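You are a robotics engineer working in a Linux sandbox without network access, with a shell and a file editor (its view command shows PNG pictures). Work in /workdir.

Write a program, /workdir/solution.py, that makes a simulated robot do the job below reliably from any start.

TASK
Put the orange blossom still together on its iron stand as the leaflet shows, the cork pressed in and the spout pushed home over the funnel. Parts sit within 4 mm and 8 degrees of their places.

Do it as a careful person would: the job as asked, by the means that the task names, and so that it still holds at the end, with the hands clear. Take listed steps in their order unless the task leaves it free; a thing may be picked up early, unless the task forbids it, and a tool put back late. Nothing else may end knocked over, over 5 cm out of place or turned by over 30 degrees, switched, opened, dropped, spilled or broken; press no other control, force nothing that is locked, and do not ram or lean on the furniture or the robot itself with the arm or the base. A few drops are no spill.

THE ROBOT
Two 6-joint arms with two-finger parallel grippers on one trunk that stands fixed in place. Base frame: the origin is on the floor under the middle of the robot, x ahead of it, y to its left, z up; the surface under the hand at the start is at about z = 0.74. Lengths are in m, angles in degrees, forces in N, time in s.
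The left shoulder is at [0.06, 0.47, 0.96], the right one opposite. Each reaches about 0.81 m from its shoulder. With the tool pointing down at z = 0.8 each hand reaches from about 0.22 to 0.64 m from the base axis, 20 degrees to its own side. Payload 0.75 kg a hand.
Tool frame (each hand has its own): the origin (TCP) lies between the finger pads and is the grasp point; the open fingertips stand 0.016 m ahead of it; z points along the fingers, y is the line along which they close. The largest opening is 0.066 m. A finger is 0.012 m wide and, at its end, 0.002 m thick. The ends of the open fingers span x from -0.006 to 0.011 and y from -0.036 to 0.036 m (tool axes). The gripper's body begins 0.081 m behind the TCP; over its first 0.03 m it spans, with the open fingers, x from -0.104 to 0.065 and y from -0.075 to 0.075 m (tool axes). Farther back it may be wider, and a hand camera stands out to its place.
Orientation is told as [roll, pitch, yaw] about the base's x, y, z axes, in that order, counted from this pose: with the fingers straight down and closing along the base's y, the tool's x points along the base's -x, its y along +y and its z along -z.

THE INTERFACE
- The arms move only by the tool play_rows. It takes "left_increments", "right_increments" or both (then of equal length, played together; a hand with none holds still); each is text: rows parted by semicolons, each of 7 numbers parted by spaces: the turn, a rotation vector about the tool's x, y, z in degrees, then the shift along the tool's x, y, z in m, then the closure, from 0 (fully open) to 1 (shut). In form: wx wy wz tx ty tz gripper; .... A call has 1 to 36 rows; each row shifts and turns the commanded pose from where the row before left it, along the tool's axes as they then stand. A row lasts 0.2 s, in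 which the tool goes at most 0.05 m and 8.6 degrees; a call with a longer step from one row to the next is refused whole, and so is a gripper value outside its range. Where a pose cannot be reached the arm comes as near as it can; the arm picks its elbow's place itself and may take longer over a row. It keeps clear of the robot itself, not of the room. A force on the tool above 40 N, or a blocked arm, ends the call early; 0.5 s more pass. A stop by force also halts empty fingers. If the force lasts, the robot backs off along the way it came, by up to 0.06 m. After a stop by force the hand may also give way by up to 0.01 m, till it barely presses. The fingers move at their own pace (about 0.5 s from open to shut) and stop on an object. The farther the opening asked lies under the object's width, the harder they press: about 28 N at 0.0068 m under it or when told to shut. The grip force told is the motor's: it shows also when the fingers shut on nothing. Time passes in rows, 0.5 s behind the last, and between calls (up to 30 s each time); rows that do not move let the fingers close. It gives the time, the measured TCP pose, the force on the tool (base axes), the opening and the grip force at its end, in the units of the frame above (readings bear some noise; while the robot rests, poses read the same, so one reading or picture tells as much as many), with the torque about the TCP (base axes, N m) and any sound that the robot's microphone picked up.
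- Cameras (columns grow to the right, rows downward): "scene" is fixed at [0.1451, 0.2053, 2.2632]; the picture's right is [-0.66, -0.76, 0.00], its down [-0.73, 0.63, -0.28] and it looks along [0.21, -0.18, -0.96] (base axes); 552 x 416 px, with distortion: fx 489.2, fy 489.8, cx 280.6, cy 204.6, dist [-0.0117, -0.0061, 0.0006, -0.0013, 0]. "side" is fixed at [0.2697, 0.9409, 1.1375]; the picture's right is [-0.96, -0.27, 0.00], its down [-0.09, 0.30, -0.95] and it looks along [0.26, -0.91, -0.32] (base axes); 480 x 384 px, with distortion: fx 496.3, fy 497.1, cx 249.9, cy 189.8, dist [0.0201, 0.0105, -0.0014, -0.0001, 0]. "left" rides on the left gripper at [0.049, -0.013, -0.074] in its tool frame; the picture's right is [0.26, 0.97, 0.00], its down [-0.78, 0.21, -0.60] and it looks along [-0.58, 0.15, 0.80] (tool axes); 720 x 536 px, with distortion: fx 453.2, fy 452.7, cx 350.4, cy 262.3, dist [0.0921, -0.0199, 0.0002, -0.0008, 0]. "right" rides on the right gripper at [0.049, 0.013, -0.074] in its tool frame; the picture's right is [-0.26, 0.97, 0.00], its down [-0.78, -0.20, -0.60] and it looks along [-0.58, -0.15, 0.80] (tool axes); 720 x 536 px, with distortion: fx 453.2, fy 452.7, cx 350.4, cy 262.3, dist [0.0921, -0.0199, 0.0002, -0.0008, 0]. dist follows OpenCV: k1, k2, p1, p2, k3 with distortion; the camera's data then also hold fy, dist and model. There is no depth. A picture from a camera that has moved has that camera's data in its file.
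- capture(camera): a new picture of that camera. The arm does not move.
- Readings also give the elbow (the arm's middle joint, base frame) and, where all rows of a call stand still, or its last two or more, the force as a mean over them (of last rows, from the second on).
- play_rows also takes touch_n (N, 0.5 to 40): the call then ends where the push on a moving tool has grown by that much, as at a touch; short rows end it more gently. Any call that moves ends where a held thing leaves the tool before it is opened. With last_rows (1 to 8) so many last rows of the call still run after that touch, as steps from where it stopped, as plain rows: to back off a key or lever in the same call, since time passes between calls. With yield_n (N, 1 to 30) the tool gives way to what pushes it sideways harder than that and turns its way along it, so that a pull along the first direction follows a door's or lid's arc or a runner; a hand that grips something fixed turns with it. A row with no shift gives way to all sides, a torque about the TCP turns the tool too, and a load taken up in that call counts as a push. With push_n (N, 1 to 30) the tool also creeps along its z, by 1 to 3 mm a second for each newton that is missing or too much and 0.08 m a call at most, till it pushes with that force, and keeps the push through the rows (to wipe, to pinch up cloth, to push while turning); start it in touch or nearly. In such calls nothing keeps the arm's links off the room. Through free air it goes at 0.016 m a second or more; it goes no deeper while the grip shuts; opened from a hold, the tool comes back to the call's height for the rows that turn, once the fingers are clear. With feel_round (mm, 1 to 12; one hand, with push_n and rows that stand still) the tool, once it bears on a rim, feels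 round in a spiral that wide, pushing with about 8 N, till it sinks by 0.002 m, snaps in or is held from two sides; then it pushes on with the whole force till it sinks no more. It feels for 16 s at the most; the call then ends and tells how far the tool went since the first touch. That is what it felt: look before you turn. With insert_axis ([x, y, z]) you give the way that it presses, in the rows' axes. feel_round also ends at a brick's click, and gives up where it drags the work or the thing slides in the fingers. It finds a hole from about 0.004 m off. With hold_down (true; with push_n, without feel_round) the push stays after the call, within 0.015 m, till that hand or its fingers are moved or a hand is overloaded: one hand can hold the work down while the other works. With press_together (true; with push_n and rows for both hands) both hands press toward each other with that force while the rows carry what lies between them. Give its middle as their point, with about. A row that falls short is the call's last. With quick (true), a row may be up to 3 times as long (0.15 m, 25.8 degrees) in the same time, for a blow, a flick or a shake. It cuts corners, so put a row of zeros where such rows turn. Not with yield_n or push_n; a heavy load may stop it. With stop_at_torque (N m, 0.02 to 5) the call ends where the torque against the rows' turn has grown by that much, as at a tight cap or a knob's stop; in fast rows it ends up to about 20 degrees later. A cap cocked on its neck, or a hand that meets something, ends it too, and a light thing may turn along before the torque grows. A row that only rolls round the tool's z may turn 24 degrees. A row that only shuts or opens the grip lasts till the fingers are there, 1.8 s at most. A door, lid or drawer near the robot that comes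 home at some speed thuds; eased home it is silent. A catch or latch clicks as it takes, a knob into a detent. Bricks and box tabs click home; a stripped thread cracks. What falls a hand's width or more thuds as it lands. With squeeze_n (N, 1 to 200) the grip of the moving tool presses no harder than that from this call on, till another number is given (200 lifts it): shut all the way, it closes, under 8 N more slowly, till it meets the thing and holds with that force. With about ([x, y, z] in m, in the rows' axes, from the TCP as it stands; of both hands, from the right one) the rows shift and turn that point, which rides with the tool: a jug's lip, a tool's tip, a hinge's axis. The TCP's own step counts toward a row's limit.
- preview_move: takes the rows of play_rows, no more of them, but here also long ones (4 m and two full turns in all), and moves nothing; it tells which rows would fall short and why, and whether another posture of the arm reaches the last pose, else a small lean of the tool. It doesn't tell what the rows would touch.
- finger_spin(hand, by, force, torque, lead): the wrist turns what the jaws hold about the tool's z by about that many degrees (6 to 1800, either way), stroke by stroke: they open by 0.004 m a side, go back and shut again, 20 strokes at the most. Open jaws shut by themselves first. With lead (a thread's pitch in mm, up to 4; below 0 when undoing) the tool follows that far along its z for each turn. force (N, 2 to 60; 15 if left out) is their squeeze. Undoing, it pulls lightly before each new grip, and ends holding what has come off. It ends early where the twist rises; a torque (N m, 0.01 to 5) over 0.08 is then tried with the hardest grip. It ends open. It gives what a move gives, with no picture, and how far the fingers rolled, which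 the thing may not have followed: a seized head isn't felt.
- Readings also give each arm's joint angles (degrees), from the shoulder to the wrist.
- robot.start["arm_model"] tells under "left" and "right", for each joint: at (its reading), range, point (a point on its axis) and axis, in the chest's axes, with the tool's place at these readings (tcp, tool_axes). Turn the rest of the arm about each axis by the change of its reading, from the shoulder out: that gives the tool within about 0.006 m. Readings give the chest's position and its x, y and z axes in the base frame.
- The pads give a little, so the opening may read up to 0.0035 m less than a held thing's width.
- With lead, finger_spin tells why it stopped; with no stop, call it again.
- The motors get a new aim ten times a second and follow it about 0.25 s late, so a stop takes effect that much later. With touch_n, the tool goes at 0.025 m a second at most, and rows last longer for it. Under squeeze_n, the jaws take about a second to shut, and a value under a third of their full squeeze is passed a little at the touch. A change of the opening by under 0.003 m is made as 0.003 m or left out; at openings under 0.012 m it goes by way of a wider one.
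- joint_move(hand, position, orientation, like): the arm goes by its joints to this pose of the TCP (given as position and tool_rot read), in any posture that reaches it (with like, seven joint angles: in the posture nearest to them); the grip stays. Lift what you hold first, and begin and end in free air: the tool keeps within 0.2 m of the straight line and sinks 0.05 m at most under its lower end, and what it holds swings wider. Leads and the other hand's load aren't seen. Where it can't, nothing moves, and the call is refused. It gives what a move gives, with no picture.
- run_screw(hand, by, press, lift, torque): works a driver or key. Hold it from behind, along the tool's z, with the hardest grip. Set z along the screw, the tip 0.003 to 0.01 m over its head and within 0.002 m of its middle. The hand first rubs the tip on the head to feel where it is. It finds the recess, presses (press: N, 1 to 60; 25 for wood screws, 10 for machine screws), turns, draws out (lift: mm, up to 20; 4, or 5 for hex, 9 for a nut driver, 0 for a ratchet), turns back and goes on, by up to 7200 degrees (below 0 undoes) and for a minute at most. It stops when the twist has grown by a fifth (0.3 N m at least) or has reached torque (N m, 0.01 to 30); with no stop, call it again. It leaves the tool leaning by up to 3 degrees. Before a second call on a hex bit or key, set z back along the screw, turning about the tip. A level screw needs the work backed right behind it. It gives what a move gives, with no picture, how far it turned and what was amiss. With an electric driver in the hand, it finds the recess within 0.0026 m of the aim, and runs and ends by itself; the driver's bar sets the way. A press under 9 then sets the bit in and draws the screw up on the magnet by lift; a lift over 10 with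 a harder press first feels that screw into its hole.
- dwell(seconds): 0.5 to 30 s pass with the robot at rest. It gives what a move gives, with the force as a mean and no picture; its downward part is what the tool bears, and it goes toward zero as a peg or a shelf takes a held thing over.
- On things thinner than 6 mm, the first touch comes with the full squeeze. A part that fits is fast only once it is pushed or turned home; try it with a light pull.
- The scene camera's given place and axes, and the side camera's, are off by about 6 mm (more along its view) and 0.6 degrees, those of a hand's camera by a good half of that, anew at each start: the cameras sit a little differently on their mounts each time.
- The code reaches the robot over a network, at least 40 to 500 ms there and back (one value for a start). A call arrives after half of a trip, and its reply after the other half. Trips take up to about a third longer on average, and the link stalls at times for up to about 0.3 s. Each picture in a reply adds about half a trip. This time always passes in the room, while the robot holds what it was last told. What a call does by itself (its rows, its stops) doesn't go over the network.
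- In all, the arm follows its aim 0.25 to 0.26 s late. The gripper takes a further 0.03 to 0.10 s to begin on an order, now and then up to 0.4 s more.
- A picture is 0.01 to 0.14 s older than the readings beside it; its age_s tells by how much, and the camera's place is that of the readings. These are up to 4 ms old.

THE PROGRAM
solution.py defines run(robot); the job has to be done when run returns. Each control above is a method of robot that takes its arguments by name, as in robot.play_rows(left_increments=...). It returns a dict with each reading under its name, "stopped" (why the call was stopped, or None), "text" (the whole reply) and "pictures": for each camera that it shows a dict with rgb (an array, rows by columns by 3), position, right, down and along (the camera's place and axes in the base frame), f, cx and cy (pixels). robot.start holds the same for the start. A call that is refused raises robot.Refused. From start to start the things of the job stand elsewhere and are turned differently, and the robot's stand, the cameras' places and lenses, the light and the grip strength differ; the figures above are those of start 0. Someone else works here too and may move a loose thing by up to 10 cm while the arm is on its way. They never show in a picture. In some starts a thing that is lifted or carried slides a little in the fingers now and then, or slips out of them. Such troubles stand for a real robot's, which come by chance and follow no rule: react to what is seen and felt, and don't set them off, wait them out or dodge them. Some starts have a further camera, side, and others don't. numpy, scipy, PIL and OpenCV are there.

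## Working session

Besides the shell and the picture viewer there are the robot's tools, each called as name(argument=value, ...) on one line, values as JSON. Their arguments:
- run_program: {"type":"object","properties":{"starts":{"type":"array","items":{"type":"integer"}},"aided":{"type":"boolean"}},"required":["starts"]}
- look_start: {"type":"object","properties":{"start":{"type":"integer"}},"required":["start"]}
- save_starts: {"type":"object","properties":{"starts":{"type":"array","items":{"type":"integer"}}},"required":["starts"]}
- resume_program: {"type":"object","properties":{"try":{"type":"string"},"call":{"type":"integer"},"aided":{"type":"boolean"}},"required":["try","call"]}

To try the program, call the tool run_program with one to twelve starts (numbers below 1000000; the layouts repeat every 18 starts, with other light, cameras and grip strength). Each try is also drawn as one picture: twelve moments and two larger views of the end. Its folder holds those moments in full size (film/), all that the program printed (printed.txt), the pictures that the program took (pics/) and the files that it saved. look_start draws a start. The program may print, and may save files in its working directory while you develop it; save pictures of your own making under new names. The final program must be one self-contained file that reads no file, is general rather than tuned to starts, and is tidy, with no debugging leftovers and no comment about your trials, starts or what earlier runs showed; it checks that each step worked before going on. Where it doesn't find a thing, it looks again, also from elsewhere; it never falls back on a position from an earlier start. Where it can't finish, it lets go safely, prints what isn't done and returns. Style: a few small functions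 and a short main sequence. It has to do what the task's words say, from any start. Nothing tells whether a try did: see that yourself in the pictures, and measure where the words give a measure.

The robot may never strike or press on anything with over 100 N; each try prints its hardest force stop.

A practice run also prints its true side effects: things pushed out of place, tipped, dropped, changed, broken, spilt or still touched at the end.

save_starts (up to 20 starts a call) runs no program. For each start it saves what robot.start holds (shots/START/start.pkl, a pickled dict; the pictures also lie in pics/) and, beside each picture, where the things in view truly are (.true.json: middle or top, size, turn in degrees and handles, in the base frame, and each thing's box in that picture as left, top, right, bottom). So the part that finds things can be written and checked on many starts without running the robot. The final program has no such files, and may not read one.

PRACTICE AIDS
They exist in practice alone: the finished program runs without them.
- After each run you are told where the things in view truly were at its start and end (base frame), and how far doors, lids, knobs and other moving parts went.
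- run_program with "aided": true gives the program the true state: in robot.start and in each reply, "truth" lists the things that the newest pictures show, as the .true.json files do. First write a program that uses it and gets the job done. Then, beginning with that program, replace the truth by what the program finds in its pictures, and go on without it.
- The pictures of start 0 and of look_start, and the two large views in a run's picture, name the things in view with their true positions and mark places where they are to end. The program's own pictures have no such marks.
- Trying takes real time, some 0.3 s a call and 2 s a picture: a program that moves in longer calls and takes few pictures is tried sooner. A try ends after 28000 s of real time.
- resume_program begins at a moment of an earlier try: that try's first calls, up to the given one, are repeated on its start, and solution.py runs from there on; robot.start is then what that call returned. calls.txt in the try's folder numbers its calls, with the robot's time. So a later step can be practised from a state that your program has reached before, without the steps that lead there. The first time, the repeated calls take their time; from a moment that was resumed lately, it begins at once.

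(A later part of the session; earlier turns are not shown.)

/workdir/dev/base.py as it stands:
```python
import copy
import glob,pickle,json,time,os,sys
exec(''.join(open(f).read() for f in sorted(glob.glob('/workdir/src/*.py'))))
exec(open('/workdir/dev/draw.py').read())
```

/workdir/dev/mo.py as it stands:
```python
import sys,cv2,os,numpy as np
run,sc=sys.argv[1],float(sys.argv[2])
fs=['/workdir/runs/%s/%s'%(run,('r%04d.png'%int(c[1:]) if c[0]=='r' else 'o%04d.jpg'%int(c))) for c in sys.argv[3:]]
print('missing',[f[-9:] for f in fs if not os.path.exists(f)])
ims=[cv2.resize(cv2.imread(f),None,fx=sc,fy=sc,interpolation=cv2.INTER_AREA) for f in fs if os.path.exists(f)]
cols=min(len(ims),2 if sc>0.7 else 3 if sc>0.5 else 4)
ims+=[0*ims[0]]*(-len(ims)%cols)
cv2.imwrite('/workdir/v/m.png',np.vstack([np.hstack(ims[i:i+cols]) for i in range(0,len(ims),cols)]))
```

```bash
cd /workdir; cat src/k_seat.py
```

```text
# ---------------------------------------------------------------- seating parts

HARDEST = 36   # N, as the motors tell it
TIP = mm(4, 0, 16)


def ideal(part):
    """A part's pose if it and all under it sat just in the middle of their seats."""
    return ideal(part.parent) @ part.kind.seat if part.parent else part.at


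def displaced(bench):
    """Whether the stand is still empty, and has left the place to which it was brought."""
    stand = bench.parts["stand"]
    return bench.parts[ORDER[0]].parent is not stand and (stand.lost or misfit(stand, bench.berth)[0] > 0.025)


class Seating:
    """Brings a held part into its seat, under the other hand's camera."""

    def __init__(self, bench, leg, inward):
        self.bench, self.leg, self.arm, self.helper, self.part = bench, leg, leg.arm, bench.other(leg.arm), leg.arm.held
        entry = self.part.kind.seat[:3, :3] @ self.part.kind.entry[:3, 3]
        self.way, self.depth, self.inward, self.bearings = unit(entry), norm(entry), inward, []
        # Heavy parts are set down firmly, light ones so as not to drag their support; the cork is pressed home later.
        self.end = -0.002 if self.part.name in WEIGHTS else 0.003 if self.part.name == "cork" else 0.0005

    def target(self, off):
        """The part's pose that far short of its seat. Once inside, it keeps to the side where the still's axis is."""
        inside = off < self.depth - 0.003
        return shifted(self.leg.support.at @ pose(off * self.way) @ self.leg.local, self.inward * inside)

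    def offset(self):
        """How far the part's foot is short of its seat and beside the way to it, and how far the part is turned."""
        along = (apply(inv(self.leg.support.at), self.part.at[:3, 3]) - self.leg.local[:3, 3]) @ self.way
        return along, norm((self.part.at - self.target(along))[:3, 3]), misfit(self.part, self.target(0))[2]

    def advance(self, off, pace=0.003):
        """Takes the part to its target, spun or leant by a few degrees where the arm wouldn't reach otherwise."""
        arm, at = self.arm, self.target(off)
        axis = unit(np.cross(UP, shoulder(arm.side) - at[:3, 3]))
        turns = np.radians(np.c_[*grid(range(5), (0, 4, -4, 8, -8) if self.part.round else 0)]) @ (axis, UP)
        tools = np.array([nudged(at, (0, 0, 0, *by)) for by in turns]) @ arm.grip
        self.bench.move({arm: tools[np.minimum(arm.leeway(arm.solve(tools)), -1).argmax()]}, pace)

    def watch(self, off):
        """Takes the other hand's camera to a new view of the part's foot."""
        reach, steepness = 0.15 + 1.3 * self.part.shape.radius, 40 if self.part.name == "cooler" else 25
        self.arm.bound = self.target(0) @ self.arm.grip
        foot = self.target(off)[:3, 3]
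        self.bearings.append(self.bench.watch(self.helper, foot, reach, steepness, self.bearings[-2:]))

    def look(self, slip=SLIP / 4):
        """Finds the part and its support with both hands' cameras, allowing for a slide in the fingers."""
        stand, seen = self.bench.parts["stand"], []
        if self.part.name == "spout" and self.offset()[0] > self.depth:
            self.part.loosen_roll(6)   # its round sleeve rolls between the pads
        for more in (1, 4, 10):
            if self.part not in seen:
                self.arm.pad.loosen(slip * more)
            elif more > 1:
                stand.loosen(more * spread((2, 2, 0), (0, 0, 1)))
            seen = self.bench.look(self.helper) + self.bench.look(self.arm)
            if not self.arm.holds():
                raise Trouble(f"the {self.part.name} has left the fingers")
            if displaced(self.bench):
                raise Trouble("the stand isn't where it was")
            if self.part in seen and (self.leg.support in seen or self.leg.support.parent in seen):
                return
        raise Trouble(f"the {self.part.name} doesn't show over its seat")

    def line_up(self):
        """Holds the part just off its entry, as seen from two sides."""
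        for off, slip in ((0.018, SLIP / 2), (0.007, SLIP / 4)):
            self.watch(self.depth + off)
            self.look(slip)
            self.advance(self.depth + off, 0.006)
        for _ in range(5):
            self.look()
            along, across, turned = self.offset()
            if across < 0.0014 and along < self.depth + 0.009 and turned < 2.5:
                break
            self.advance(self.depth + 0.005)
        self.arm.free_sag = self.arm.sag

    def lower(self):
        """Moves the part in by short steps, till it goes no farther."""
        stuck = 0
        for _ in range(30):
            before = self.offset()[0]
            self.advance(max(before - (0.006 if before > self.depth - 0.008 else 0.01), self.end))
            stuck = stuck + 1 if before - self.offset()[0] < 0.0015 else 0
            if stuck == 2 or self.offset()[0] < self.end + 0.0007:
                break
        self.arm.tool.loosen(WOBBLE / 2)

    def rise(self, off):
        self.bench.relax(self.arm)
        way = self.leg.support.at[:3, :3] @ self.way
        self.bench.move({self.arm: shifted(self.arm.tool.at, way * (off - self.offset()[0]))}, within=0.003, tries=2)

    def true_enough(self, attempt):
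        """Whether the part lies well enough in its seat, asking less with each attempt."""
        _, across, turned = self.offset()
        swung = abs(heading((inv(self.target(0)) @ self.part.at)[:3, 0])) * (self.part.name == "cooler")
        return self.part.name in ("cork", "spout") or (   # their fit guides these two
            across < 0.002 + 0.0005 * attempt and turned < 3.5 + 0.5 * attempt and swung < 1 + 0.5 * attempt)

    def run(self):
        """Seats the part and lets it go once it is seen to sit; tells whether it still shows then."""
        self.bench.travel(self.arm, self.target(self.depth + 0.04) @ self.arm.grip)
        self.line_up()
        for attempt in range(5):
            self.lower()
            self.look(SLIP / 2)
            short = self.offset()[0] - max(self.end, 0.0005)
            if short < 0.002 and self.true_enough(attempt):
                let_go(self.bench, self.arm, self.leg.support)
                settle(self.leg.support)
                return self.part in self.bench.look(self.helper) + self.bench.look(self.arm)
            if short < (0.002 if attempt % 2 else 0.005):
                self.rise(max(self.end, 0) + 0.005)
            else:
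                self.rise(self.depth + 0.016)
                self.line_up()
        raise Trouble(f"the {self.part.name} doesn't go into its seat")


def sits(bench, part, slack=0):
    """Whether a part is in its seat."""
    support = bench.parts[part.kind.support]
    across, height, turned = misfit(part, support.at @ part.kind.seat)
    widest = 0.0027 if part.name == "spout" else 0.0035
    return part.parent is support and across < widest + slack and abs(height) < 0.004 and turned < 6.5


def settle(part):
    """Takes a part in its seat and those under it to stand square, but perhaps nudged a little."""
    if part.parent is None:
        return part.loosen(spread((1, 1, 0), (0, 0, 0.5)))
    settle(part.parent)
    seat, middle = part.kind.seat, part.shape.middle
    shift = np.clip(apply(part.local, middle) - apply(seat, middle), -0.003, 0.003) * (1, 1, 0)
    yaw = 0 if part.round else heading(part.local[:3, 0])
    unsure = spread((1.2, 1.2, 0.4), (0.15, 0.15, 0 if part.round else 1.5))
    part.put(part.parent, shifted(seat @ turn(2, yaw), shift), spread(1.5, 4) if part.name == "spout" else unsure)


def gauge(bench, part):
    """Looks at the still from two sides; gives the shift that brings the next part in its stack nearer to its axis."""
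    support, arm = bench.parts[part.kind.support], bench.arms[0]
    if part.name not in STACKED:
        return np.zeros(3)
    settle(support)
    bench.park(bench.other(arm))
    for side in (90, 180):
        along = heading(bench.parts["stand"].at[:3, 0]) - side
        bench.watch(arm, bench.parts["boiler"].middle(), 0.38, 35, seek=[along])
        bench.look(arm)
    return np.clip(0.7 * (ideal(support) - support.at)[:3, 3], -0.0012, 0.0012) * (1, 1, 0)


def carry(bench, part, leg, inward=0):
    """Takes a part to the end of a leg; tells whether it was seen in its seat then."""
    if leg.ease < BARELY:
        raise Trouble(f"no hand can carry the {part.name}")
    take(bench, leg.arm, part, leg.grip)
    lift(bench, leg.arm)
    return Seating(bench, leg, inward).run() if leg.support else set_down(bench, leg.arm, leg.local)


def make_ready(bench, part):
    """Finds a part on the table, and slides it nearer if it is too heavy to lift at arm's length."""
    inspect(bench, part)
    drag = Planner(bench, part).drag()
    if drag:
        arm, grip, track, swept = drag
        for other in swept:
            persist(bench, put_aside, other, [apply(track, part.shape.skin * (1, 1, 0)).reshape(-1, 3)])
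        pull(bench, arm, part, grip, track)
        inspect(bench, part)


def put_aside(bench, part, keep_off=()):
    make_ready(bench, part)
    carry(bench, part, Planner(bench, part).aside(keep_off))
    return True


def sort_out(bench, part):
    """While the still isn't yet in the way, moves a part to where one hand can later take it to its seat."""
    later = Planner(bench, part).foresight()
    ease, stranded = later.to_seat(part.at).ease, later.reach(part.at) < DOABLE
    if ease > 0.35 or Planner(bench, part).aside().ease < max(ease + 0.15, DOABLE + (0 if stranded else 0.05)):
        return True
    return not put_aside(bench, part)


def found_seated(bench, part):
    """Has a close look at a part that may be on its support already; tells whether it sits."""
    settle(part.parent)
    part.loosen(spread(3, 3))
    if not review(bench, part):
        give_up_for_lost(part)
    return sits(bench, part)


def bring(bench, part):
    """Makes room at a part's seat and carries it there, or a stage nearer; tells whether it sits."""
    survey(bench)
    if displaced(bench):
        persist(bench, shift_stand, bench.parts["stand"])
    hindering, keep_off = Planner(bench, part).hindrances()
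    for other in hindering:
        persist(bench, put_aside, other, keep_off)
    inward = gauge(bench, part)
    if part.parent is None:
        make_ready(bench, part)
    return carry(bench, part, Planner(bench, part).plan(), inward) and sits(bench, part)


def fit(bench, part):
    """Tries to get a part into its seat; tells whether it sits."""
    seated = part.parent and found_seated(bench, part) or bring(bench, part)
    if seated:
        settle(part)
    return seated


def press_down(bench, arm):
    """Pushes down harder and harder, till something snaps home or gives way."""
    start, arm.free_sag = arm.tool.at, arm.sag
    for _ in range(45):
        sunk = (start - arm.tool.at)[2, 3]
        if bench.snapped or sunk > 0.014 or abs(arm.force[2]) > HARDEST:
            break
        bench.move({arm: shifted(start, -(sunk + 0.003) * UP)}, 0.002)
    bench.relax(arm)
    bench.move({arm: shifted(arm.tool.at, 0.04 * UP)}, 0.008)


def press_cork(bench, cork):
    """Presses the cork home from above, with the fingertips; tells whether it has snapped in."""
    if bench.snapped:
        return True
    if bench.troubles:
        persist(bench, fit, cork)
    tools = mm(0, 0, 27) @ pointing(*grid(range(0, 360, 15), (0, 10, 20, 30), (0, 180))) @ inv(TIP)
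    room = Room(bench, [cork])
    eases = {arm: np.minimum(*(ease_of(arm, cork.at @ mm(0, 0, z) @ tools, 0.03, room) for z in (0, 40)))
             - 0.5 * tools[:, 2, 2] + 0.05 * bench.whim(len(tools)) for arm in bench.arms}
    arm = max(eases, key=lambda arm: eases[arm].max())
    tool = tools[eases[arm].argmax()]
    bench.park(bench.other(arm))
    arm.opening = 0.03
    bench.travel(arm, cork.at @ mm(0, 0, 40) @ tool)
    sight(bench, arm, cork)
    bench.move({arm: cork.at @ mm(0, 0, 14) @ tool}, 0.008, 0.003, tries=2)
    sight(bench, arm, cork)
    bench.grip(arm, 0.004)
    bench.move({arm: cork.at @ mm(0, 0, 5) @ tool}, within=0.002, tries=3)
    press_down(bench, arm)
    settle(cork)
    if not bench.snapped:
        raise Trouble("the cork didn't snap home")
    return True
```

```bash
cd /workdir; cat dev/drops.py; grep -n "Trying\|DROP\|TRUTH\|STEP\|Giving" runs/032_start123/log.txt | cut -c1-190 | tail -40; ls runs/032_start123/snap*; grep -n "Trying\|DROP\|TRUTH\|STEP\|Giving" runs/032_start121/log.txt | cut -c1-190 | tail -20; cat dev/t51.py
```

```text
# practice only: lets parts go on purpose during the carry, to exercise the recovery
ODDS=dict(boiler=.25,pan=.5,sieve=.9,ring=.9,cooler=.4,cork=.8,lid=.9,bottle=.7,funnel=.9,spout=.9)
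Dev.dropped=set(); Dev.armed=False; Dev.limit=1100
_srun=Seating.run
def _run2(s):
    if s.part.name not in Dev.dropped:
        Dev.dropped.add(s.part.name)
        if Dev.rng.random()<ODDS[s.part.name]:
            b,arm=s.bench,s.arm; tool=s.target(s.depth+0.04)@arm.grip
            path=strung(Route(Room(b,[arm.held],b.other(arm)),arm,arm.solve(tool)).corners(),0.025,pause=2); f=Dev.rng.uniform(.35,1)
            b.follow({arm:path[:max(1,round(f*len(path)))]})
            log('DROP',s.part.name,'f %.2f'%f,'at',1000*s.part.middle(),'from seat',1000*(s.part.at-s.target(0))[:3,3])
            b.grip(arm,arm.gap+0.012); b.grip(arm,0); raise Trouble('dropped on purpose')
    return _srun(s)
Seating.run=_run2
_print2=print
def print(*a):
    _print2(*a); log('TRUTH',Dev.part.name,{k:v for k,v in Dev.truth.get(Dev.part.name,{}).items() if k in('centre','tilt','yaw')})
    if "can't be found" in a[0] or Dev.bench.troubles>3: raise Failure(a[0])
def _job(robot):
    b=Bench(robot); Dev.rng=np.random.default_rng(int(abs(robot.start['right_position'][0])*1e4+abs(robot.start['left_position'][1])*1e7)); gone=[]
    for name,step,*part in job(b.parts)[:-1]:
        if part and (part[0].name in gone or part[0].kind.support in gone): continue
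        try: persist(b,step,*part)
        except Failure as why:
            log('UNRECOVERED',name,why); _print('unrecovered',name,why); mark(b,'inspect'); p=part[0]; b.troubles=0
            if p.name in('stand','boiler','pan','ring'): return
            free_hands(b); gone.append(p.name); p.put(None,pose((0,0,-1)),0); p.lost=False
_run=_job
299:238  588 TRUTH sieve {'centre': [0.337, 0.143, 0.783], 'yaw': 166.0, 'tilt': 1}
369:295  696 STEP fit ring
391:313  752 DROP ring f 0.95 at [482.5 -17.8 978.3] from seat [-2.3  8.6 70.7]
394:315  755 Trying again: dropped on purpose.
395:315  755 TRUTH ring {'centre': [0.554, 0.508, 0.774], 'yaw': -140.0, 'tilt': 1}
477:377  870 STEP sort_out cork
478:377  870 STEP sort_out bottle
479:377  870 STEP sort_out funnel
480:377  870 STEP sort_out spout
481:377  870 STEP fit cooler
504:396  928 Trying again: the arm stopped (stopped in row 4 (right hand): the held thing left the tool; the commanded pose is now the measured one).
505:396  928 TRUTH cooler {'centre': [0.674, -0.412, 0.792], 'yaw': -3.0, 'tilt': 0}
564:442 1024 STEP fit cork
609:476 1096 STEP g cork
631:496 1139 STEP fit lid
654:514 1191 DROP lid f 0.69 at [ 405.7 -130.  1159.1] from seat [ -84.1 -109.3  141.2]
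658:516 1194 Trying again: dropped on purpose.
659:516 1194 TRUTH lid {'centre': [0.436, -0.466, 0.794], 'yaw': -50.0, 'tilt': 0}
715:561 1315 STEP fit bottle
733:578 1381 DROP bottle f 0.53 at [ 367.4  124.5  890. ] from seat [-114.9  -14.7   99.7]
737:580 1384 Trying again: dropped on purpose.
738:580 1384 TRUTH bottle {'centre': [0.368, -0.011, 0.817], 'yaw': -82.0, 'tilt': 1}
748:587 1399 Trying again: no hand can carry the bottle.
749:587 1399 TRUTH bottle {'centre': [0.412, 0.037, 0.766], 'yaw': -4.0, 'tilt': 90}
755:589 1409 Trying again: no hand can carry the bottle.
756:589 1409 TRUTH bottle {'centre': [0.412, 0.037, 0.766], 'yaw': -4.0, 'tilt': 90}
762:591 1419 Trying again: no hand can carry the bottle.
763:591 1419 TRUTH bottle {'centre': [0.412, 0.037, 0.766], 'yaw': -4.0, 'tilt': 90}
764:591 1419 UNRECOVERED seating the bottle Trying again: no hand can carry the bottle.
767:591 1419 STEP fit spout
786:606 1458 DROP spout f 0.54 at [ 439.2  165.9  997.5] from seat [-39.5 145.8 102.7]
790:608 1461 Trying again: dropped on purpose.
791:608 1461 TRUTH spout {'centre': [0.316, -0.003, 0.779], 'yaw': -120.0, 'tilt': 92}
803:617 1484 Trying again: no hand can carry the spout.
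804:617 1484 TRUTH spout {'centre': [0.439, 0.355, 0.748], 'yaw': 178.0, 'tilt': 90}
810:619 1496 Trying again: no hand can carry the spout.
811:619 1496 TRUTH spout {'centre': [0.439, 0.355, 0.748], 'yaw': 178.0, 'tilt': 90}
817:621 1507 Trying again: no hand can carry the spout.
818:621 1507 TRUTH spout {'centre': [0.439, 0.355, 0.748], 'yaw': 178.0, 'tilt': 90}
819:621 1507 UNRECOVERED seating the spout Trying again: no hand can carry the spout.
runs/032_start123/snap_0016.pkl
runs/032_start123/snap_0018.pkl
runs/032_start123/snap_0020.pkl
runs/032_start123/snap_0030.pkl
runs/032_start123/snap_0036.pkl
runs/032_start123/snap_0039.pkl
runs/032_start123/snap_0041.pkl
runs/032_start123/snap_0050.pkl
runs/032_start123/snap_0058.pkl
runs/032_start123/snap_0061.pkl
runs/032_start123/snap_0081.pkl
runs/032_start123/snap_0083.pkl
runs/032_start123/snap_0086.pkl
runs/032_start123/snap_0089.pkl
runs/032_start123/snap_0098.pkl
runs/032_start123/snap_0104.pkl
runs/032_start123/snap_0107.pkl
runs/032_start123/snap_0109.pkl
runs/032_start123/snap_0118.pkl
runs/032_start123/snap_0125.pkl
runs/032_start123/snap_0128.pkl
runs/032_start123/snap_0131.pkl
runs/032_start123/snap_0140.pkl
runs/032_start123/snap_0152.pkl
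runs/032_start123/snap_0159.pkl
runs/032_start123/snap_0168.pkl
runs/032_start123/snap_0170.pkl
runs/032_start123/snap_0182.pkl
runs/032_start123/snap_0206.pkl
runs/032_start123/snap_0214.pkl
runs/032_start123/snap_0224.pkl
runs/032_start123/snap_0226.pkl
runs/032_start123/snap_0238.pkl
runs/032_start123/snap_0253.pkl
runs/032_start123/snap_0255.pkl
runs/032_start123/snap_0265.pkl
runs/032_start123/snap_0280.pkl
runs/032_start123/snap_0291.pkl
runs/032_start123/snap_0300.pkl
runs/032_start123/snap_0302.pkl
runs/032_start123/snap_0315.pkl
runs/032_start123/snap_0318.pkl
runs/032_start123/snap_0327.pkl
runs/032_start123/snap_0336.pkl
runs/032_start123/snap_0363.pkl
runs/032_start123/snap_0368.pkl
runs/032_start123/snap_0370.pkl
runs/032_start123/snap_0373.pkl
runs/032_start123/snap_0382.pkl
runs/032_start123/snap_0385.pkl
runs/032_start123/snap_0396.pkl
runs/032_start123/snap_0406.pkl
runs/032_start123/snap_0409.pkl
runs/032_start123/snap_0419.pkl
runs/032_start123/snap_0430.pkl
runs/032_start123/snap_0438.pkl
runs/032_start123/snap_0442.pkl
runs/032_start123/snap_0446.pkl
runs/032_start123/snap_0455.pkl
runs/032_start123/snap_0467.pkl
runs/032_start123/snap_0472.pkl
runs/032_start123/snap_0476.pkl
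runs/032_start123/snap_0485.pkl
runs/032_start123/snap_0501.pkl
runs/032_start123/snap_0504.pkl
runs/032_start123/snap_0516.pkl
runs/032_start123/snap_0526.pkl
runs/032_start123/snap_0529.pkl
runs/032_start123/snap_0538.pkl
runs/032_start123/snap_0551.pkl
runs/032_start123/snap_0557.pkl
runs/032_start123/snap_0561.pkl
runs/032_start123/snap_0565.pkl
runs/032_start123/snap_0580.pkl
runs/032_start123/snap_0585.pkl
runs/032_start123/snap_0587.pkl
runs/032_start123/snap_0589.pkl
runs/032_start123/snap_0591.pkl
runs/032_start123/snap_0594.pkl
runs/032_start123/snap_0608.pkl
runs/032_start123/snap_0615.pkl
runs/032_start123/snap_0617.pkl
runs/032_start123/snap_0619.pkl
runs/032_start123/snap_0621.pkl
1:  0    0 STEP get_ready
16: 16   50 STEP shift_stand stand
21: 19   60 STEP put_aside funnel
49: 43  155 STEP put_aside cork
103: 90  289 STEP sort_out cork
104: 90  289 STEP sort_out bottle
105: 90  289 STEP sort_out funnel
106: 90  289 STEP sort_out spout
107: 90  289 STEP fit boiler
158:129  395 STEP fit pan
183:150  460 DROP pan f 0.93 at [506.8 -10.2 937.6] from seat [ 19.3  18.2  68.3]
186:152  464 Trying again: dropped on purpose.
187:152  464 TRUTH pan {}
259:222  724 Trying again: the pan can't be found.
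260:222  724 TRUTH pan {}
261:222  724 UNRECOVERED seating the pan Trying again: the pan can't be found.
exec(open('/workdir/dev/base.py').read())
np.set_printoptions(precision=1,suppress=True,linewidth=200)
for f in sorted(glob.glob(sys.argv[1]+'/tape.pkl')):
    T={}
    for t in pickle.load(open(f,'rb')):
        if t[0]=='look': T.update(t[11])
    if 'stand' not in T: continue
    S=true_pose('stand',T['stand']); out=[]
    def ideal(n): return S if n=='stand' else ideal(KINDS[n].support)@KINDS[n].seat
    for n in ORDER:
        if n in T:
            d=(np.array(T[n]['centre'])-apply(ideal(n),np.array(CENTRES[n])/1000))@S[:3,:3]*1000
            if norm(d)<30: out.append('%s %.1f %.1f %.1f t%.0f'%(n[:4],*d,T[n]['tilt'])+(' y%.0f'%wrap(T[n]['yaw']-T['stand']['yaw']) if n in('cooler','spout') else ''))
    print(f.split('/')[-2][-2:],' | '.join(out))
```

```bash
cd /workdir; python3 dev/mo.py 032_start121 0.6 $(grep " look " runs/032_start121/log.txt | awk '$1>148 && $1<175 {print $1}' | head -6); sed -n 180,200p runs/032_start121/log.txt | cut -c1-200; cp v/m.png v/m1.png; python3 dev/mo.py 032_start123 0.6 585 587 591 613 615 617; cat dev/adopt.py; sed -n 1,200p dev/hook.py | grep -n "snap" 
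```

```text
missing []
147  449   go l 6 at [ 613  562  822] miss [-1.5 -0.7 -7. ] 0.7d sag [ 0.  -1.2 -0.8 -1.  -0.   0.7] F [ 0.1 -0.1 -6. ] gap 5.7
148  449 look l pan 0.64 ring 0.72 pad [-0.8  0.3 -0.6 -3.1  0.5  1.2]
150  460   go l 37 at [ 480   48  959] miss [ 1.9  0.7  9.2] 1.8d sag [-0.2 -0.6 -0.3  0.3 -0.1 -0.5] F [-8.3  7.2 -4.7] gap 5.1
150  460 DROP pan f 0.93 at [506.8 -10.2 937.6] from seat [ 19.3  18.2  68.3]
151  462 grip l gap 17.0 force 0.0
152  464 grip l gap 0.0 force 25.5
152  464 Trying again: dropped on purpose.
152  464 TRUTH pan {}
152  464 ===== free_hands
154  467 grip l gap 12.0 force 0.1
155  471   go l 13 at [  476    60  1028] miss [-0.1 -0.9  8.8] 1.2d sag [-0.1 -0.8  0.1  0.  -0.1  0.1] F [-6.6  5.  -3.4] gap 12.0
155  471 ===== review
156  475   go l 14 at [ 490  138  945] miss [-0.8  0.5  2.3] 0.5d sag [-0.1 -0.5 -0.3 -0.2 -0.2 -0.2] F [ 7.2 -3.6 -0.1] gap 66.0
157  475 look l pan 0.27 coole 0.71 boile 0.80 f 0.57 f 0.76 bottl 0.82 off [ 0.  0.  0.]
158  485   go r 16 at [ 388 -121  993] miss [-8.9  4.9 -8.8] 1.3d sag [ 0.1 -0.  -0.8 -0.3  0.5  0.4] F [-2.3 -3.2 -0.4] gap 66.0
159  485 look r pan 0.28 stand 0.86 f 0.67 ring 0.66 boile 0.77 funne 0.62 sieve 0.86 off [ 0.  0.  0.]
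160  497   go l 26 at [ 344   13  972] miss [ 0.5 -0.3  1.3] 0.8d sag [-0.3 -0.6  0.2  0.3 -0.8  0. ] F [ 2.9 -4.5 -1.2] gap 66.0
161  497 look l pan 0.18 stand 0.80 coole 0.80 cork 0.86 off [ 0.  0.  0.]
162  508   go r 21 at [ 529 -195  950] miss [ 0.1 -1.8  0.9] 0.6d sag [ 0.4 -0.3 -0.4 -0.6 -0.3  0.6] F [-7.1 -1.6  0.3] gap 66.0
163  508 look r pan 0.30 ring 0.80 funne 0.81 f 0.37 f 0.68 boile 0.77 stand 0.76 spout 0.72 cork  0.88 off [ 0.  0.  0.]
164  520   go l 22 at [  317   469  1103] miss [-3.3 -0.2  3.4] 1.9d sag [ 0.6  0.9 -0.5 -0.8 -0.2  0.3] F [ 4.3 -2.   2.4] gap 66.0
missing []
# resume from a run that has no snapshot: the state is taken from the truth
SEATED=('boiler','pan','sieve'); FALLEN='ring'; GO=('ring',); WHERE=(0.45,0.07)
def _adopt(robot):
    robot=Rec(robot); st=robot.start
    robot.start=dict(st,pictures=robot.capture(camera='scene')['pictures']); truth=dict(Dev.truth)
    b=Bench(robot); b.surveyed=True; log({k:(t['centre'],t['yaw'],t['tilt']) for k,t in truth.items()})
    for k,t in truth.items():
        p=b.parts[k]; T=true_pose(k,t); p.lost=False
        if k=='cork' : T=pose(t['centre'])@turn(0,180)@inv(mm(*CENTRES[k]))
        p.put(None,T,spread((2,2,0.3),(0.2,0.2,1)))
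    for k in SEATED:
        p=b.parts[k]; s=b.parts[p.kind.support]; p.put(s,p.kind.seat,spread((1.5,1.5,.3),.2)); p.lost=False
    b.berth=b.parts['stand'].at; p=b.parts[FALLEN]; p.put(None,pose((*WHERE,TABLE)),0); give_up_for_lost(p)
    for a in b.arms: b.calibrate(a)
    b.troubles=1
    for k in GO: persist(b,fit,b.parts[k])
def run(robot):
    try: _adopt(robot)
    except Exception: log(traceback.format_exc()); _print(traceback.format_exc()[-300:])
    mark(Dev.bench,'end'); _print(Dev.calls,'calls',len(Dev.troubles),'troubles',*[t[:120] for t in Dev.troubles])
Dev.limit=110
23:def snapshot(b):
27:        top=getattr(b,'top',None),surveyed=b.surveyed,calls=Dev.calls,pics=Dev.pics,step=Dev.step,snapped=b.snapped,berth=b.berth,fallen={k:p.fallen for k,p in b.parts.items()})
35:    b.top=s['top']; b.surveyed=s['surveyed']; Dev.calls=s['calls']; Dev.pics=s['pics']; Dev.skip=s['step']; b.snapped=s['snapped']; b.berth=s['berth']
38:    pickle.dump(snapshot(b),open('snap_%04d.pkl'%Dev.calls,'wb')); log('=====',name); name in('end','inspect') and pickle.dump(Dev.tape,open('tape.pkl','wb'))
```

View /workdir/v/m1.png

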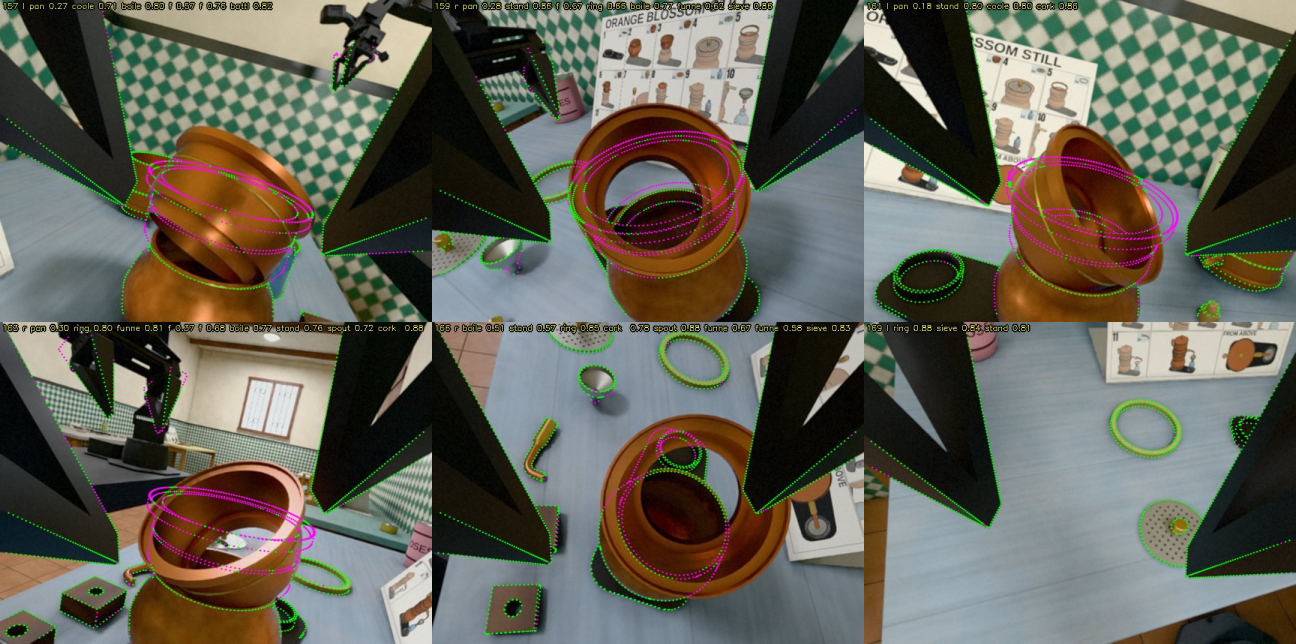

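View /workdir/v/m.png

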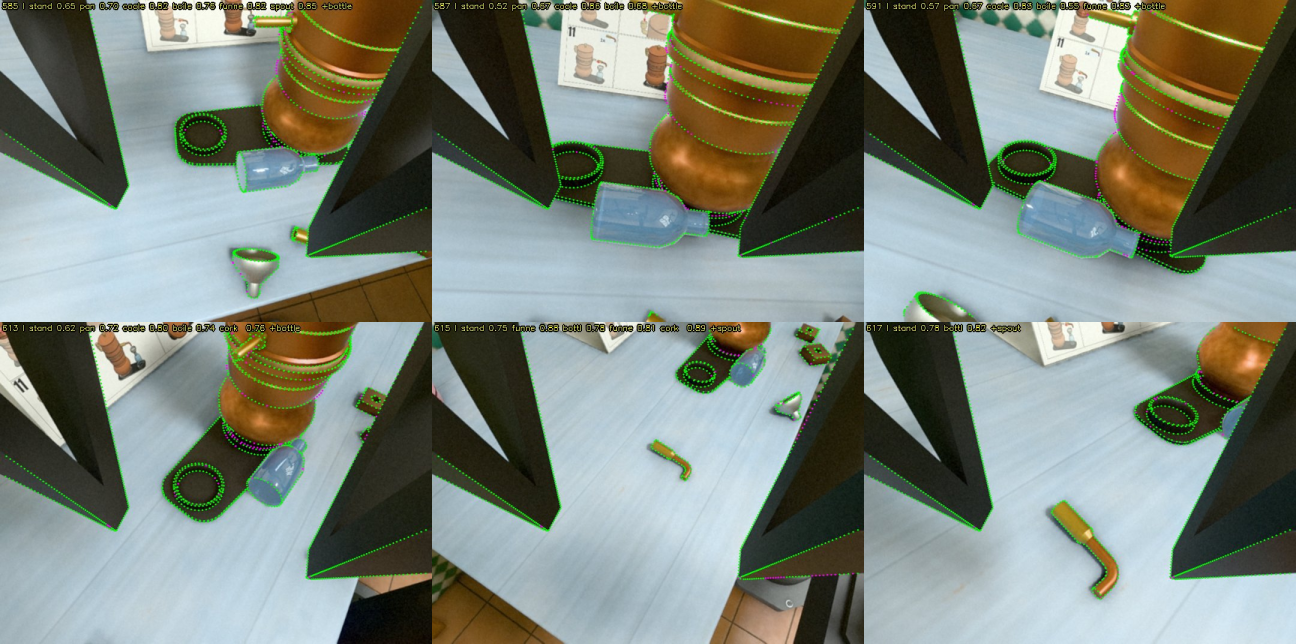

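```bash
cd /workdir; cat src/d_things.py; sed -n 15,45p dev/hook.py; cat dev/t37.py | head -60
```

```text
# ---------------------------------------------------------------- poses that are known only so well

def spread(shift, degrees):
    """Standard deviations of a pose: mm along and degrees about three axes."""
    return np.r_[np.broadcast_to(shift, 3) / 1000, np.radians(np.broadcast_to(degrees, 3))]


class Doubt:
    """The joint covariance of all things' poses, six states for each: a Kalman filter's memory."""

    def __init__(self):
        self.P, self.things = np.zeros((0, 0)), []

    def add(self, thing):
        self.things.append(thing)
        self.P = np.pad(self.P, (0, 6))
        return slice(len(self.P) - 6, len(self.P))

    def correct(self, step):
        for thing in self.things:
            if step[thing.slot].any():
                thing.correct(step[thing.slot])

    def save(self):
        return self.P.copy(), [(thing.parent, thing.local) for thing in self.things]

    def restore(self, saved):
        self.P = saved[0].copy()
        for thing, (parent, local) in zip(self.things, saved[1]):
            thing.parent, thing.local = parent, local


class Thing:
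    """A pose that rides on its parent's, or lies in the room, perhaps with a shape."""

    round = False   # whether it looks the same however it is turned about its z axis

    def __init__(self, doubt, parent=None, local=UPRIGHT, unsure=0, shape=None):
        self.doubt, self.shape, self.slot = doubt, shape, doubt.add(self)
        self.put(parent, local, unsure)

    def put(self, parent, local, unsure):
        self.parent, self.local = parent, local
        self.loosen(unsure, kept=0)

    def loosen(self, unsure, kept=1):
        P = self.doubt.P
        P[self.slot] *= kept
        P[:, self.slot] *= kept
        P[self.slot, self.slot] += np.diag(np.broadcast_to(unsure, 6) ** 2)

    def loosen_roll(self, degrees):
        """Allows for a turn about its own x axis."""
        roll = np.r_[0, 0, 0, np.radians(degrees) * self.local[:3, 0]]
        self.doubt.P[self.slot, self.slot] += np.outer(roll, roll)

    def correct(self, step):
        self.local = nudged(self.local, step)

    @property
    def at(self):
        return self.parent.at @ self.local if self.parent else self.local

    def own_slopes(self):
        return np.kron(np.eye(2), self.parent.at[:3, :3]) if self.parent else np.eye(6)

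    def slopes(self):
        """How each state of the filter nudges this pose."""
        J = np.zeros((6, len(self.doubt.P)))
        if self.parent:
            J = self.parent.slopes()
            J[:3] += np.cross(J[3:].T, self.at[:3, 3] - self.parent.at[:3, 3]).T
        J[:, self.slot] = self.own_slopes()
        return J

    def cast(self, eye, rays):
        at = self.at
        return self.shape.cast(apply(inv(at), eye), rays @ at[:3, :3])


class Joints(Thing):
    """An arm's joints; what is unsure is how far their true angles lie off the readings."""

    def __init__(self, doubt, side):
        self.side, self.read, self.known = side, np.zeros(6), (None, None)
        mount = Thing(doubt, unsure=spread(3.5, 0.1))
        super().__init__(doubt, mount, np.zeros(6), np.radians([1, 1, 1, 2.2, 2.2, 2.2]))

    def correct(self, step):
        self.local = self.local + np.degrees(step)

    @property
    def angles(self):
        return self.read + self.local

    def geometry(self):
        angles = self.angles
        if not np.array_equal(angles, self.known[0]):
            self.known = angles, (links(self.side, angles)[6], joint_slopes(self.side, angles))
        return self.known[1]

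    @property
    def at(self):
        return self.parent.at @ self.geometry()[0]

    def own_slopes(self):
        return self.geometry()[1]


class Part(Thing):
    """A thing on the table. It is lost while its place is not known, and may lie askew once it has fallen."""

    def __init__(self, doubt, name):
        self.name, self.kind, self.lost, self.fallen = name, KINDS[name], True, False
        self.round = name not in (*OBLONG, "cooler")
        super().__init__(doubt, shape=self.kind.shape, local=pose((0, 0, -1)))

    def skin(self):
        return apply(self.at, self.shape.skin)

    def freedom(self):
        """How far it may shift unseen: anyhow if it is held or has fallen, else only sideways."""
        steady = not self.fallen and (self.parent is None or isinstance(self.parent, Part))
        return spread((3, 3, 0), (0, 0, 2)) if steady else spread(3, 2)

    def middle(self):
        return apply(self.at, self.shape.middle)


class Balls:
    """Rows of x, y, z and radius that can hide things from a camera."""

    def __init__(self, balls):
        self.balls = balls

    def cast(self, eye, rays):
        offset = self.balls[:, :3] - eye
        along = rays @ offset.T
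        hit = (along > 0) & ((offset * offset).sum(1) - along * along < self.balls[:, 3] ** 2)
        return np.where(hit, along - self.balls[:, 3], np.inf).min(1), np.full(len(rays), UNKNOWN)
                if h+'_contact_force' in d: Dev.force[h]=np.array(d[h+'_contact_force'])
            for key in d:
                if 'sound' in key or 'heard' in key: log('SOUND',key,d[key])
            if d.get('stopped'): log('STOP',d['stopped'])
            Dev.last=d; Dev.tape.append(('reply',Dev.calls,n,k,{a:v for a,v in d.items() if a not in('pictures','text','truth')}))
            if Dev.calls>Dev.limit: raise SystemError('call limit')
            return d
        return f
def snapshot(b):
    T=b.doubt.things
    return dict(P=b.doubt.P.astype('f8'),things=[(T.index(t.parent) if t.parent else None,t.local) for t in T],lost={k:p.lost for k,p in b.parts.items()},
        arms=[dict(aim=a.aim,sag=a.sag,free_sag=a.free_sag,slack=a.slack,opening=a.opening,gap=a.gap,held=a.held and a.held.name,bound=a.bound,read=a.joints.read) for a in b.arms],
        top=getattr(b,'top',None),surveyed=b.surveyed,calls=Dev.calls,pics=Dev.pics,step=Dev.step,snapped=b.snapped,berth=b.berth,fallen={k:p.fallen for k,p in b.parts.items()})
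def revive(b,s):
    while len(b.doubt.things)<len(s['things']): Thing(b.doubt)
    T=b.doubt.things; b.doubt.P=s['P'].copy()
    for t,(p,l) in zip(T,s['things']): t.parent,t.local=(None if p is None else T[p]),l
    for k,v in s['lost'].items(): b.parts[k].lost=v
    for a,d in zip(b.arms,s['arms']):
        d=dict(d); a.joints.read=d.pop('read'); h=d.pop('held'); a.held=h and b.parts[h]; a.__dict__.update(d)
    b.top=s['top']; b.surveyed=s['surveyed']; Dev.calls=s['calls']; Dev.pics=s['pics']; Dev.skip=s['step']; b.snapped=s['snapped']; b.berth=s['berth']
    for k,v in s['fallen'].items(): b.parts[k].fallen=v
def mark(b,name):
    pickle.dump(snapshot(b),open('snap_%04d.pkl'%Dev.calls,'wb')); log('=====',name); name in('end','inspect') and pickle.dump(Dev.tape,open('tape.pkl','wb'))
def _hook(b,arm,view,scores,shown,lost):
    Dev.pics+=1; sc=b.scenery(arm)
    im=overlay(view,sc[:-1],sc); nm=lambda t:getattr(t,'name','f')
    txt=' '.join('%s %.2f'%(nm(t)[:5],s) for t,s in scores.items())+''.join(' +'+p.name for p in lost if not p.lost)
    label(im,'%d %s '%(Dev.calls,arm.name[0])+txt); cv2.imwrite('o%04d.jpg'%Dev.calls,im,[1,85])
    extra=''
    if any(p.lost for p in lost): extra+=' LOST '+','.join(p.name for p in lost if p.lost)
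exec(open('/workdir/dev/base.py').read()); exec(open('/workdir/dev/fake.py').read())
os.makedirs('/tmp/fk%s'%sys.argv[1],exist_ok=True); os.chdir('/tmp/fk%s'%sys.argv[1])
exec(open('/workdir/dev/hook.py').read())
def look(s,arm,least=0):
    for p in s.parts.values(): p.lost=False
    return list(s.parts.values())
Bench.look=look; Arm.holds=lambda s:s.held is not None
_ho=Arm.hold
def hold(s,part,grip): _ho(s,part,inv(part.at)@s.tool.at)
Arm.hold=hold
def learn(s,moved): s.sag=np.zeros(6)
Arm.learn=learn; PLAY[:]=1e-6
_pd=press_down
def press_down(b,arm): _pd(b,arm); b.snapped=True
mark=lambda *a:None
_pr=print
def print(*a):
    _pr(*a)
    if len(Dev.troubles)<4: pickle.dump(snapshot(b),open('/tmp/fs_%d_%d.pkl'%(n,len(Dev.troubles)),'wb'))
    if len(Dev.troubles)>3: raise SystemError
_tr=Bench.travel
def travel(s,arm,tool):
    pickle.dump((arm.name,tool),open('/tmp/ft_%d_%d.pkl'%(n,len(Dev.troubles)+1),'wb')); t=time.time(); _tr(s,arm,tool); Dev.tt=getattr(Dev,'tt',0)+time.time()-t
Bench.travel=travel
for n in map(int,sys.argv[1:]):
    b=known(n); b.robot=Rec(b.robot); t0=time.time(); Dev.calls=0; Dev.troubles=[]; log('LAYOUT',n)
    try:
        persist(b,shift_stand,b.parts['stand'])
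        for name in ORDER:
            for late in('cork','bottle','funnel','spout')*(name in('boiler','cooler')): persist(b,sort_out,b.parts[late])
            persist(b,fit,b.parts[name])
            if name=='cork': persist(b,press_cork,b.parts[name])
        persist(b,look_over); persist(b,withdraw)
    except Exception: _print(traceback.format_exc()[-250:])
    _print(n,'calls',Dev.calls,'rows',b.robot.r.rows,'%.0fs'%(time.time()-t0),'travel %.0fs'%Dev.tt,Dev.troubles[:4],flush=True)
```

```bash
cd /workdir; cat src/f_arm.py; grep -l "restore\|snap_" dev/t1[01]*.py dev/t9*.py | tail -5
```

```text
# ---------------------------------------------------------------- the arms

WIDEST = 0.066
PLAY = np.array([0.14, 1.1, 0.5, 0.13, 0.22, 0.18])   # degrees that friction holds each joint off its command
WOBBLE = spread(1.5, 0.4)                             # what the joints' offsets leave unexplained
SLIP = spread((2.5, 0.7, 2.5), (3, 4, 3))             # how far a part may shift between the pads
DOWNWARD = np.diag([-1.0, 1, -1])                     # the tool's axes at zero roll, pitch and yaw


def read_pose(reply, name):
    R = Rotation.from_euler("xyz", reply[name + "_tool_rot"], degrees=True).as_matrix()
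    return pose(reply[name + "_position"], R @ DOWNWARD)


class Arm:
    """An arm with its hand and camera. It is steered in true joint angles, with friction and sag made up for."""

    def __init__(self, doubt, name, side, reply):
        self.name, self.side, self.joints = name, side, Joints(doubt, side)
        self.tool = Thing(doubt, self.joints, unsure=WOBBLE)
        self.lens = Thing(doubt, self.tool, camera_mount(side), spread(3, 0.3))
        self.fingers = [Thing(doubt, self.tool, shape=Shape(finger(way))) for way in (1, -1)]
        self.pad = Thing(doubt, self.tool, PAD)
        self.aim, self.sag, self.free_sag, self.slack = read_pose(reply, name), np.zeros(6), np.zeros(6), np.zeros(6)
        self.opening, self.held, self.bound = WIDEST, None, None   # bound: the pose to which it takes what it holds
        self.joints.read = joints_for(side, self.aim)
        self.read(reply)

    def read(self, reply):
        before = self.joints.at
        self.joints.read = joints_for(self.side, read_pose(reply, self.name))
        self.gap, self.force = reply[self.name + "_finger_gap"], np.array(reply[self.name + "_contact_force"])
        step = change(before, self.joints.at)
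        kept = np.exp(-norm(step[:3]) / 0.4 - norm(step[3:]) / 2)
        self.tool.local = nudged(UPRIGHT, kept * change(UPRIGHT, self.tool.local))
        self.tool.loosen(WOBBLE * np.sqrt(1 - kept ** 2), kept)
        for jaw, way in zip(self.fingers, (1, -1)):
            jaw.put(self.tool, pose((0, way * self.gap / 2, 0)), spread((0, 0.2, 0), 0))

    def hold(self, part, grip):
        self.pad.put(self.tool, PAD, SLIP)
        part.put(self.pad, inv(grip @ PAD), 0)
        self.held, self.bound = part, self.tool.at

    def holds(self):
        """Whether the fingers stand as far apart as the held part is wide."""
        return self.held is not None and max(0.0007, self.held.kind.width / 1000 - 0.007) < self.gap < WIDEST - 0.003

    @property
    def grip(self):
        """The tool's pose in the frame of the part that it holds."""
        return inv(self.pad.local @ self.held.local)

    def solve(self, tools):
        """The joint angles that put the tool at these poses."""
        return joints_for(self.side, inv(self.joints.parent.at) @ tools @ inv(self.tool.local))

    def leeway(self, angles):
        """By how many degrees the joints keep within their limits."""
        return np.minimum(angles - LOWEST, HIGHEST - angles).min(-1)

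    def reserve(self, angles, weight, place):
        """The shoulder's strength that is left with a weight at a place: 1 is enough, 0 is none."""
        lever = np.linalg.norm((place - shoulder(self.side))[..., :2], axis=-1)
        return (STRONGEST - strain(self.side, angles) - weight * lever) / 0.8

    def balls(self, angles, gap, load=None):
        """The balls that fill hand and forearm, then points of a load: their places, radii and the room wanted."""
        poses = self.joints.parent.at @ links(self.side, angles)
        hand = hand_balls(self.side, gap)
        if load is not None:
            hand = np.vstack([hand, np.c_[load, np.zeros(len(load)), np.full(len(load), 0.012)]])
        places = np.concatenate([apply(poses[..., 6, :, :] @ self.tool.local, hand[:, :3]),
                                 apply(poses[..., 2, :, :], FOREARM_BALLS[:, :3])], -2)
        return places, *np.vstack([hand, FOREARM_BALLS])[:, 3:].T

    def bulk(self):
        """The arm as it stands, without its fingers: rows of x, y, z and radius."""
        places, radii, _ = self.balls(self.joints.angles, self.gap)
        return np.c_[places, radii][FINGER_BALLS:]

    def claim(self):
        """The room that the arm takes, now and where it is bound: rows of x, y, z and radius."""
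        postures = [self.joints.angles] + ([self.solve(self.bound)] if self.held else [])
        balls = np.array([np.c_[*self.balls(angles, self.gap)[:2]] for angles in postures])
        return np.vstack([*balls[:, :FINGER_BALLS:4], *balls[:, FINGER_BALLS:]])

    def knuckles(self):
        """The fingers' roots, which hide part of the hand's own view."""
        y = self.gap / 2 + np.arange(0.018, 0.05, 0.007)
        return np.array([(*apply(self.tool.at, (0.017, y, -0.049)), 0.012) for y in (*y, *-y)])

    def lag(self):
        return joints_for(self.side, self.aim) - self.joints.read

    def learn(self, moved):
        """Takes the sag from how far the joints trail their command after a move."""
        lag = self.lag()
        self.sag = self.sag + np.minimum(abs(moved), 1) * (lag - self.sag - PLAY * self.slack)
        self.sag = np.clip(np.clip(self.sag, lag - PLAY, lag + PLAY), -5.5, 5.5)

    def commands(self, path):
        """The poses to command for a path of joint angles."""
        commands, self.slack = [], np.clip((self.lag() - self.sag) / PLAY, -1, 1)
        for before, angles in zip([self.joints.angles, *path], path):
            self.slack = np.clip(self.slack + (angles - before) / 0.15, -1, 1)
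            commands.append(angles - self.joints.local + self.sag + PLAY * self.slack)
        return links(self.side, np.array(commands))[:, 6]

    def rows(self, commands):
        """The text that commands these poses one after the other."""
        rows = []
        for command in commands:
            step = change(UPRIGHT, inv(self.aim) @ command)
            self.aim = command
            rows.append(" ".join(f"{v:.6f}" for v in (*np.degrees(step[3:]), *step[:3], 1 - self.opening / WIDEST)))
        return "; ".join(rows)

    def distance(self, tool):
        step = change(self.tool.at, tool)
        return max(norm(step[:3]), 0.15 * norm(step[3:]))

    def line(self, tool, count):
        """Joint angles along the straight way to a pose."""
        path = self.solve(between(self.tool.at, tool, np.arange(1, count + 1) / count))
        if self.leeway(path).min() < min(-3, self.leeway(self.joints.angles) - 1):
            raise Trouble(f"a pose is out of the {self.name} arm's reach")
        return path


def in_short_steps(starts, paths):
    """Paths of poses of equal length, with more poses put in wherever a step of one is too long for a row."""
    longer = [[] for _ in paths]
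    for poses in zip(*paths):
        steps = [change(a, b) for a, b in zip(starts, poses)]
        count = int(max(max(norm(s[:3]) / 0.045, np.degrees(norm(s[3:])) / 8) for s in steps)) + 1
        for path, a, b in zip(longer, starts, poses):
            path.extend(between(a, b, np.arange(1, count + 1) / count))
        starts = poses
    return longer
dev/t115.py
dev/t116.py
dev/t97.py
dev/t98.py
dev/t99.py
```

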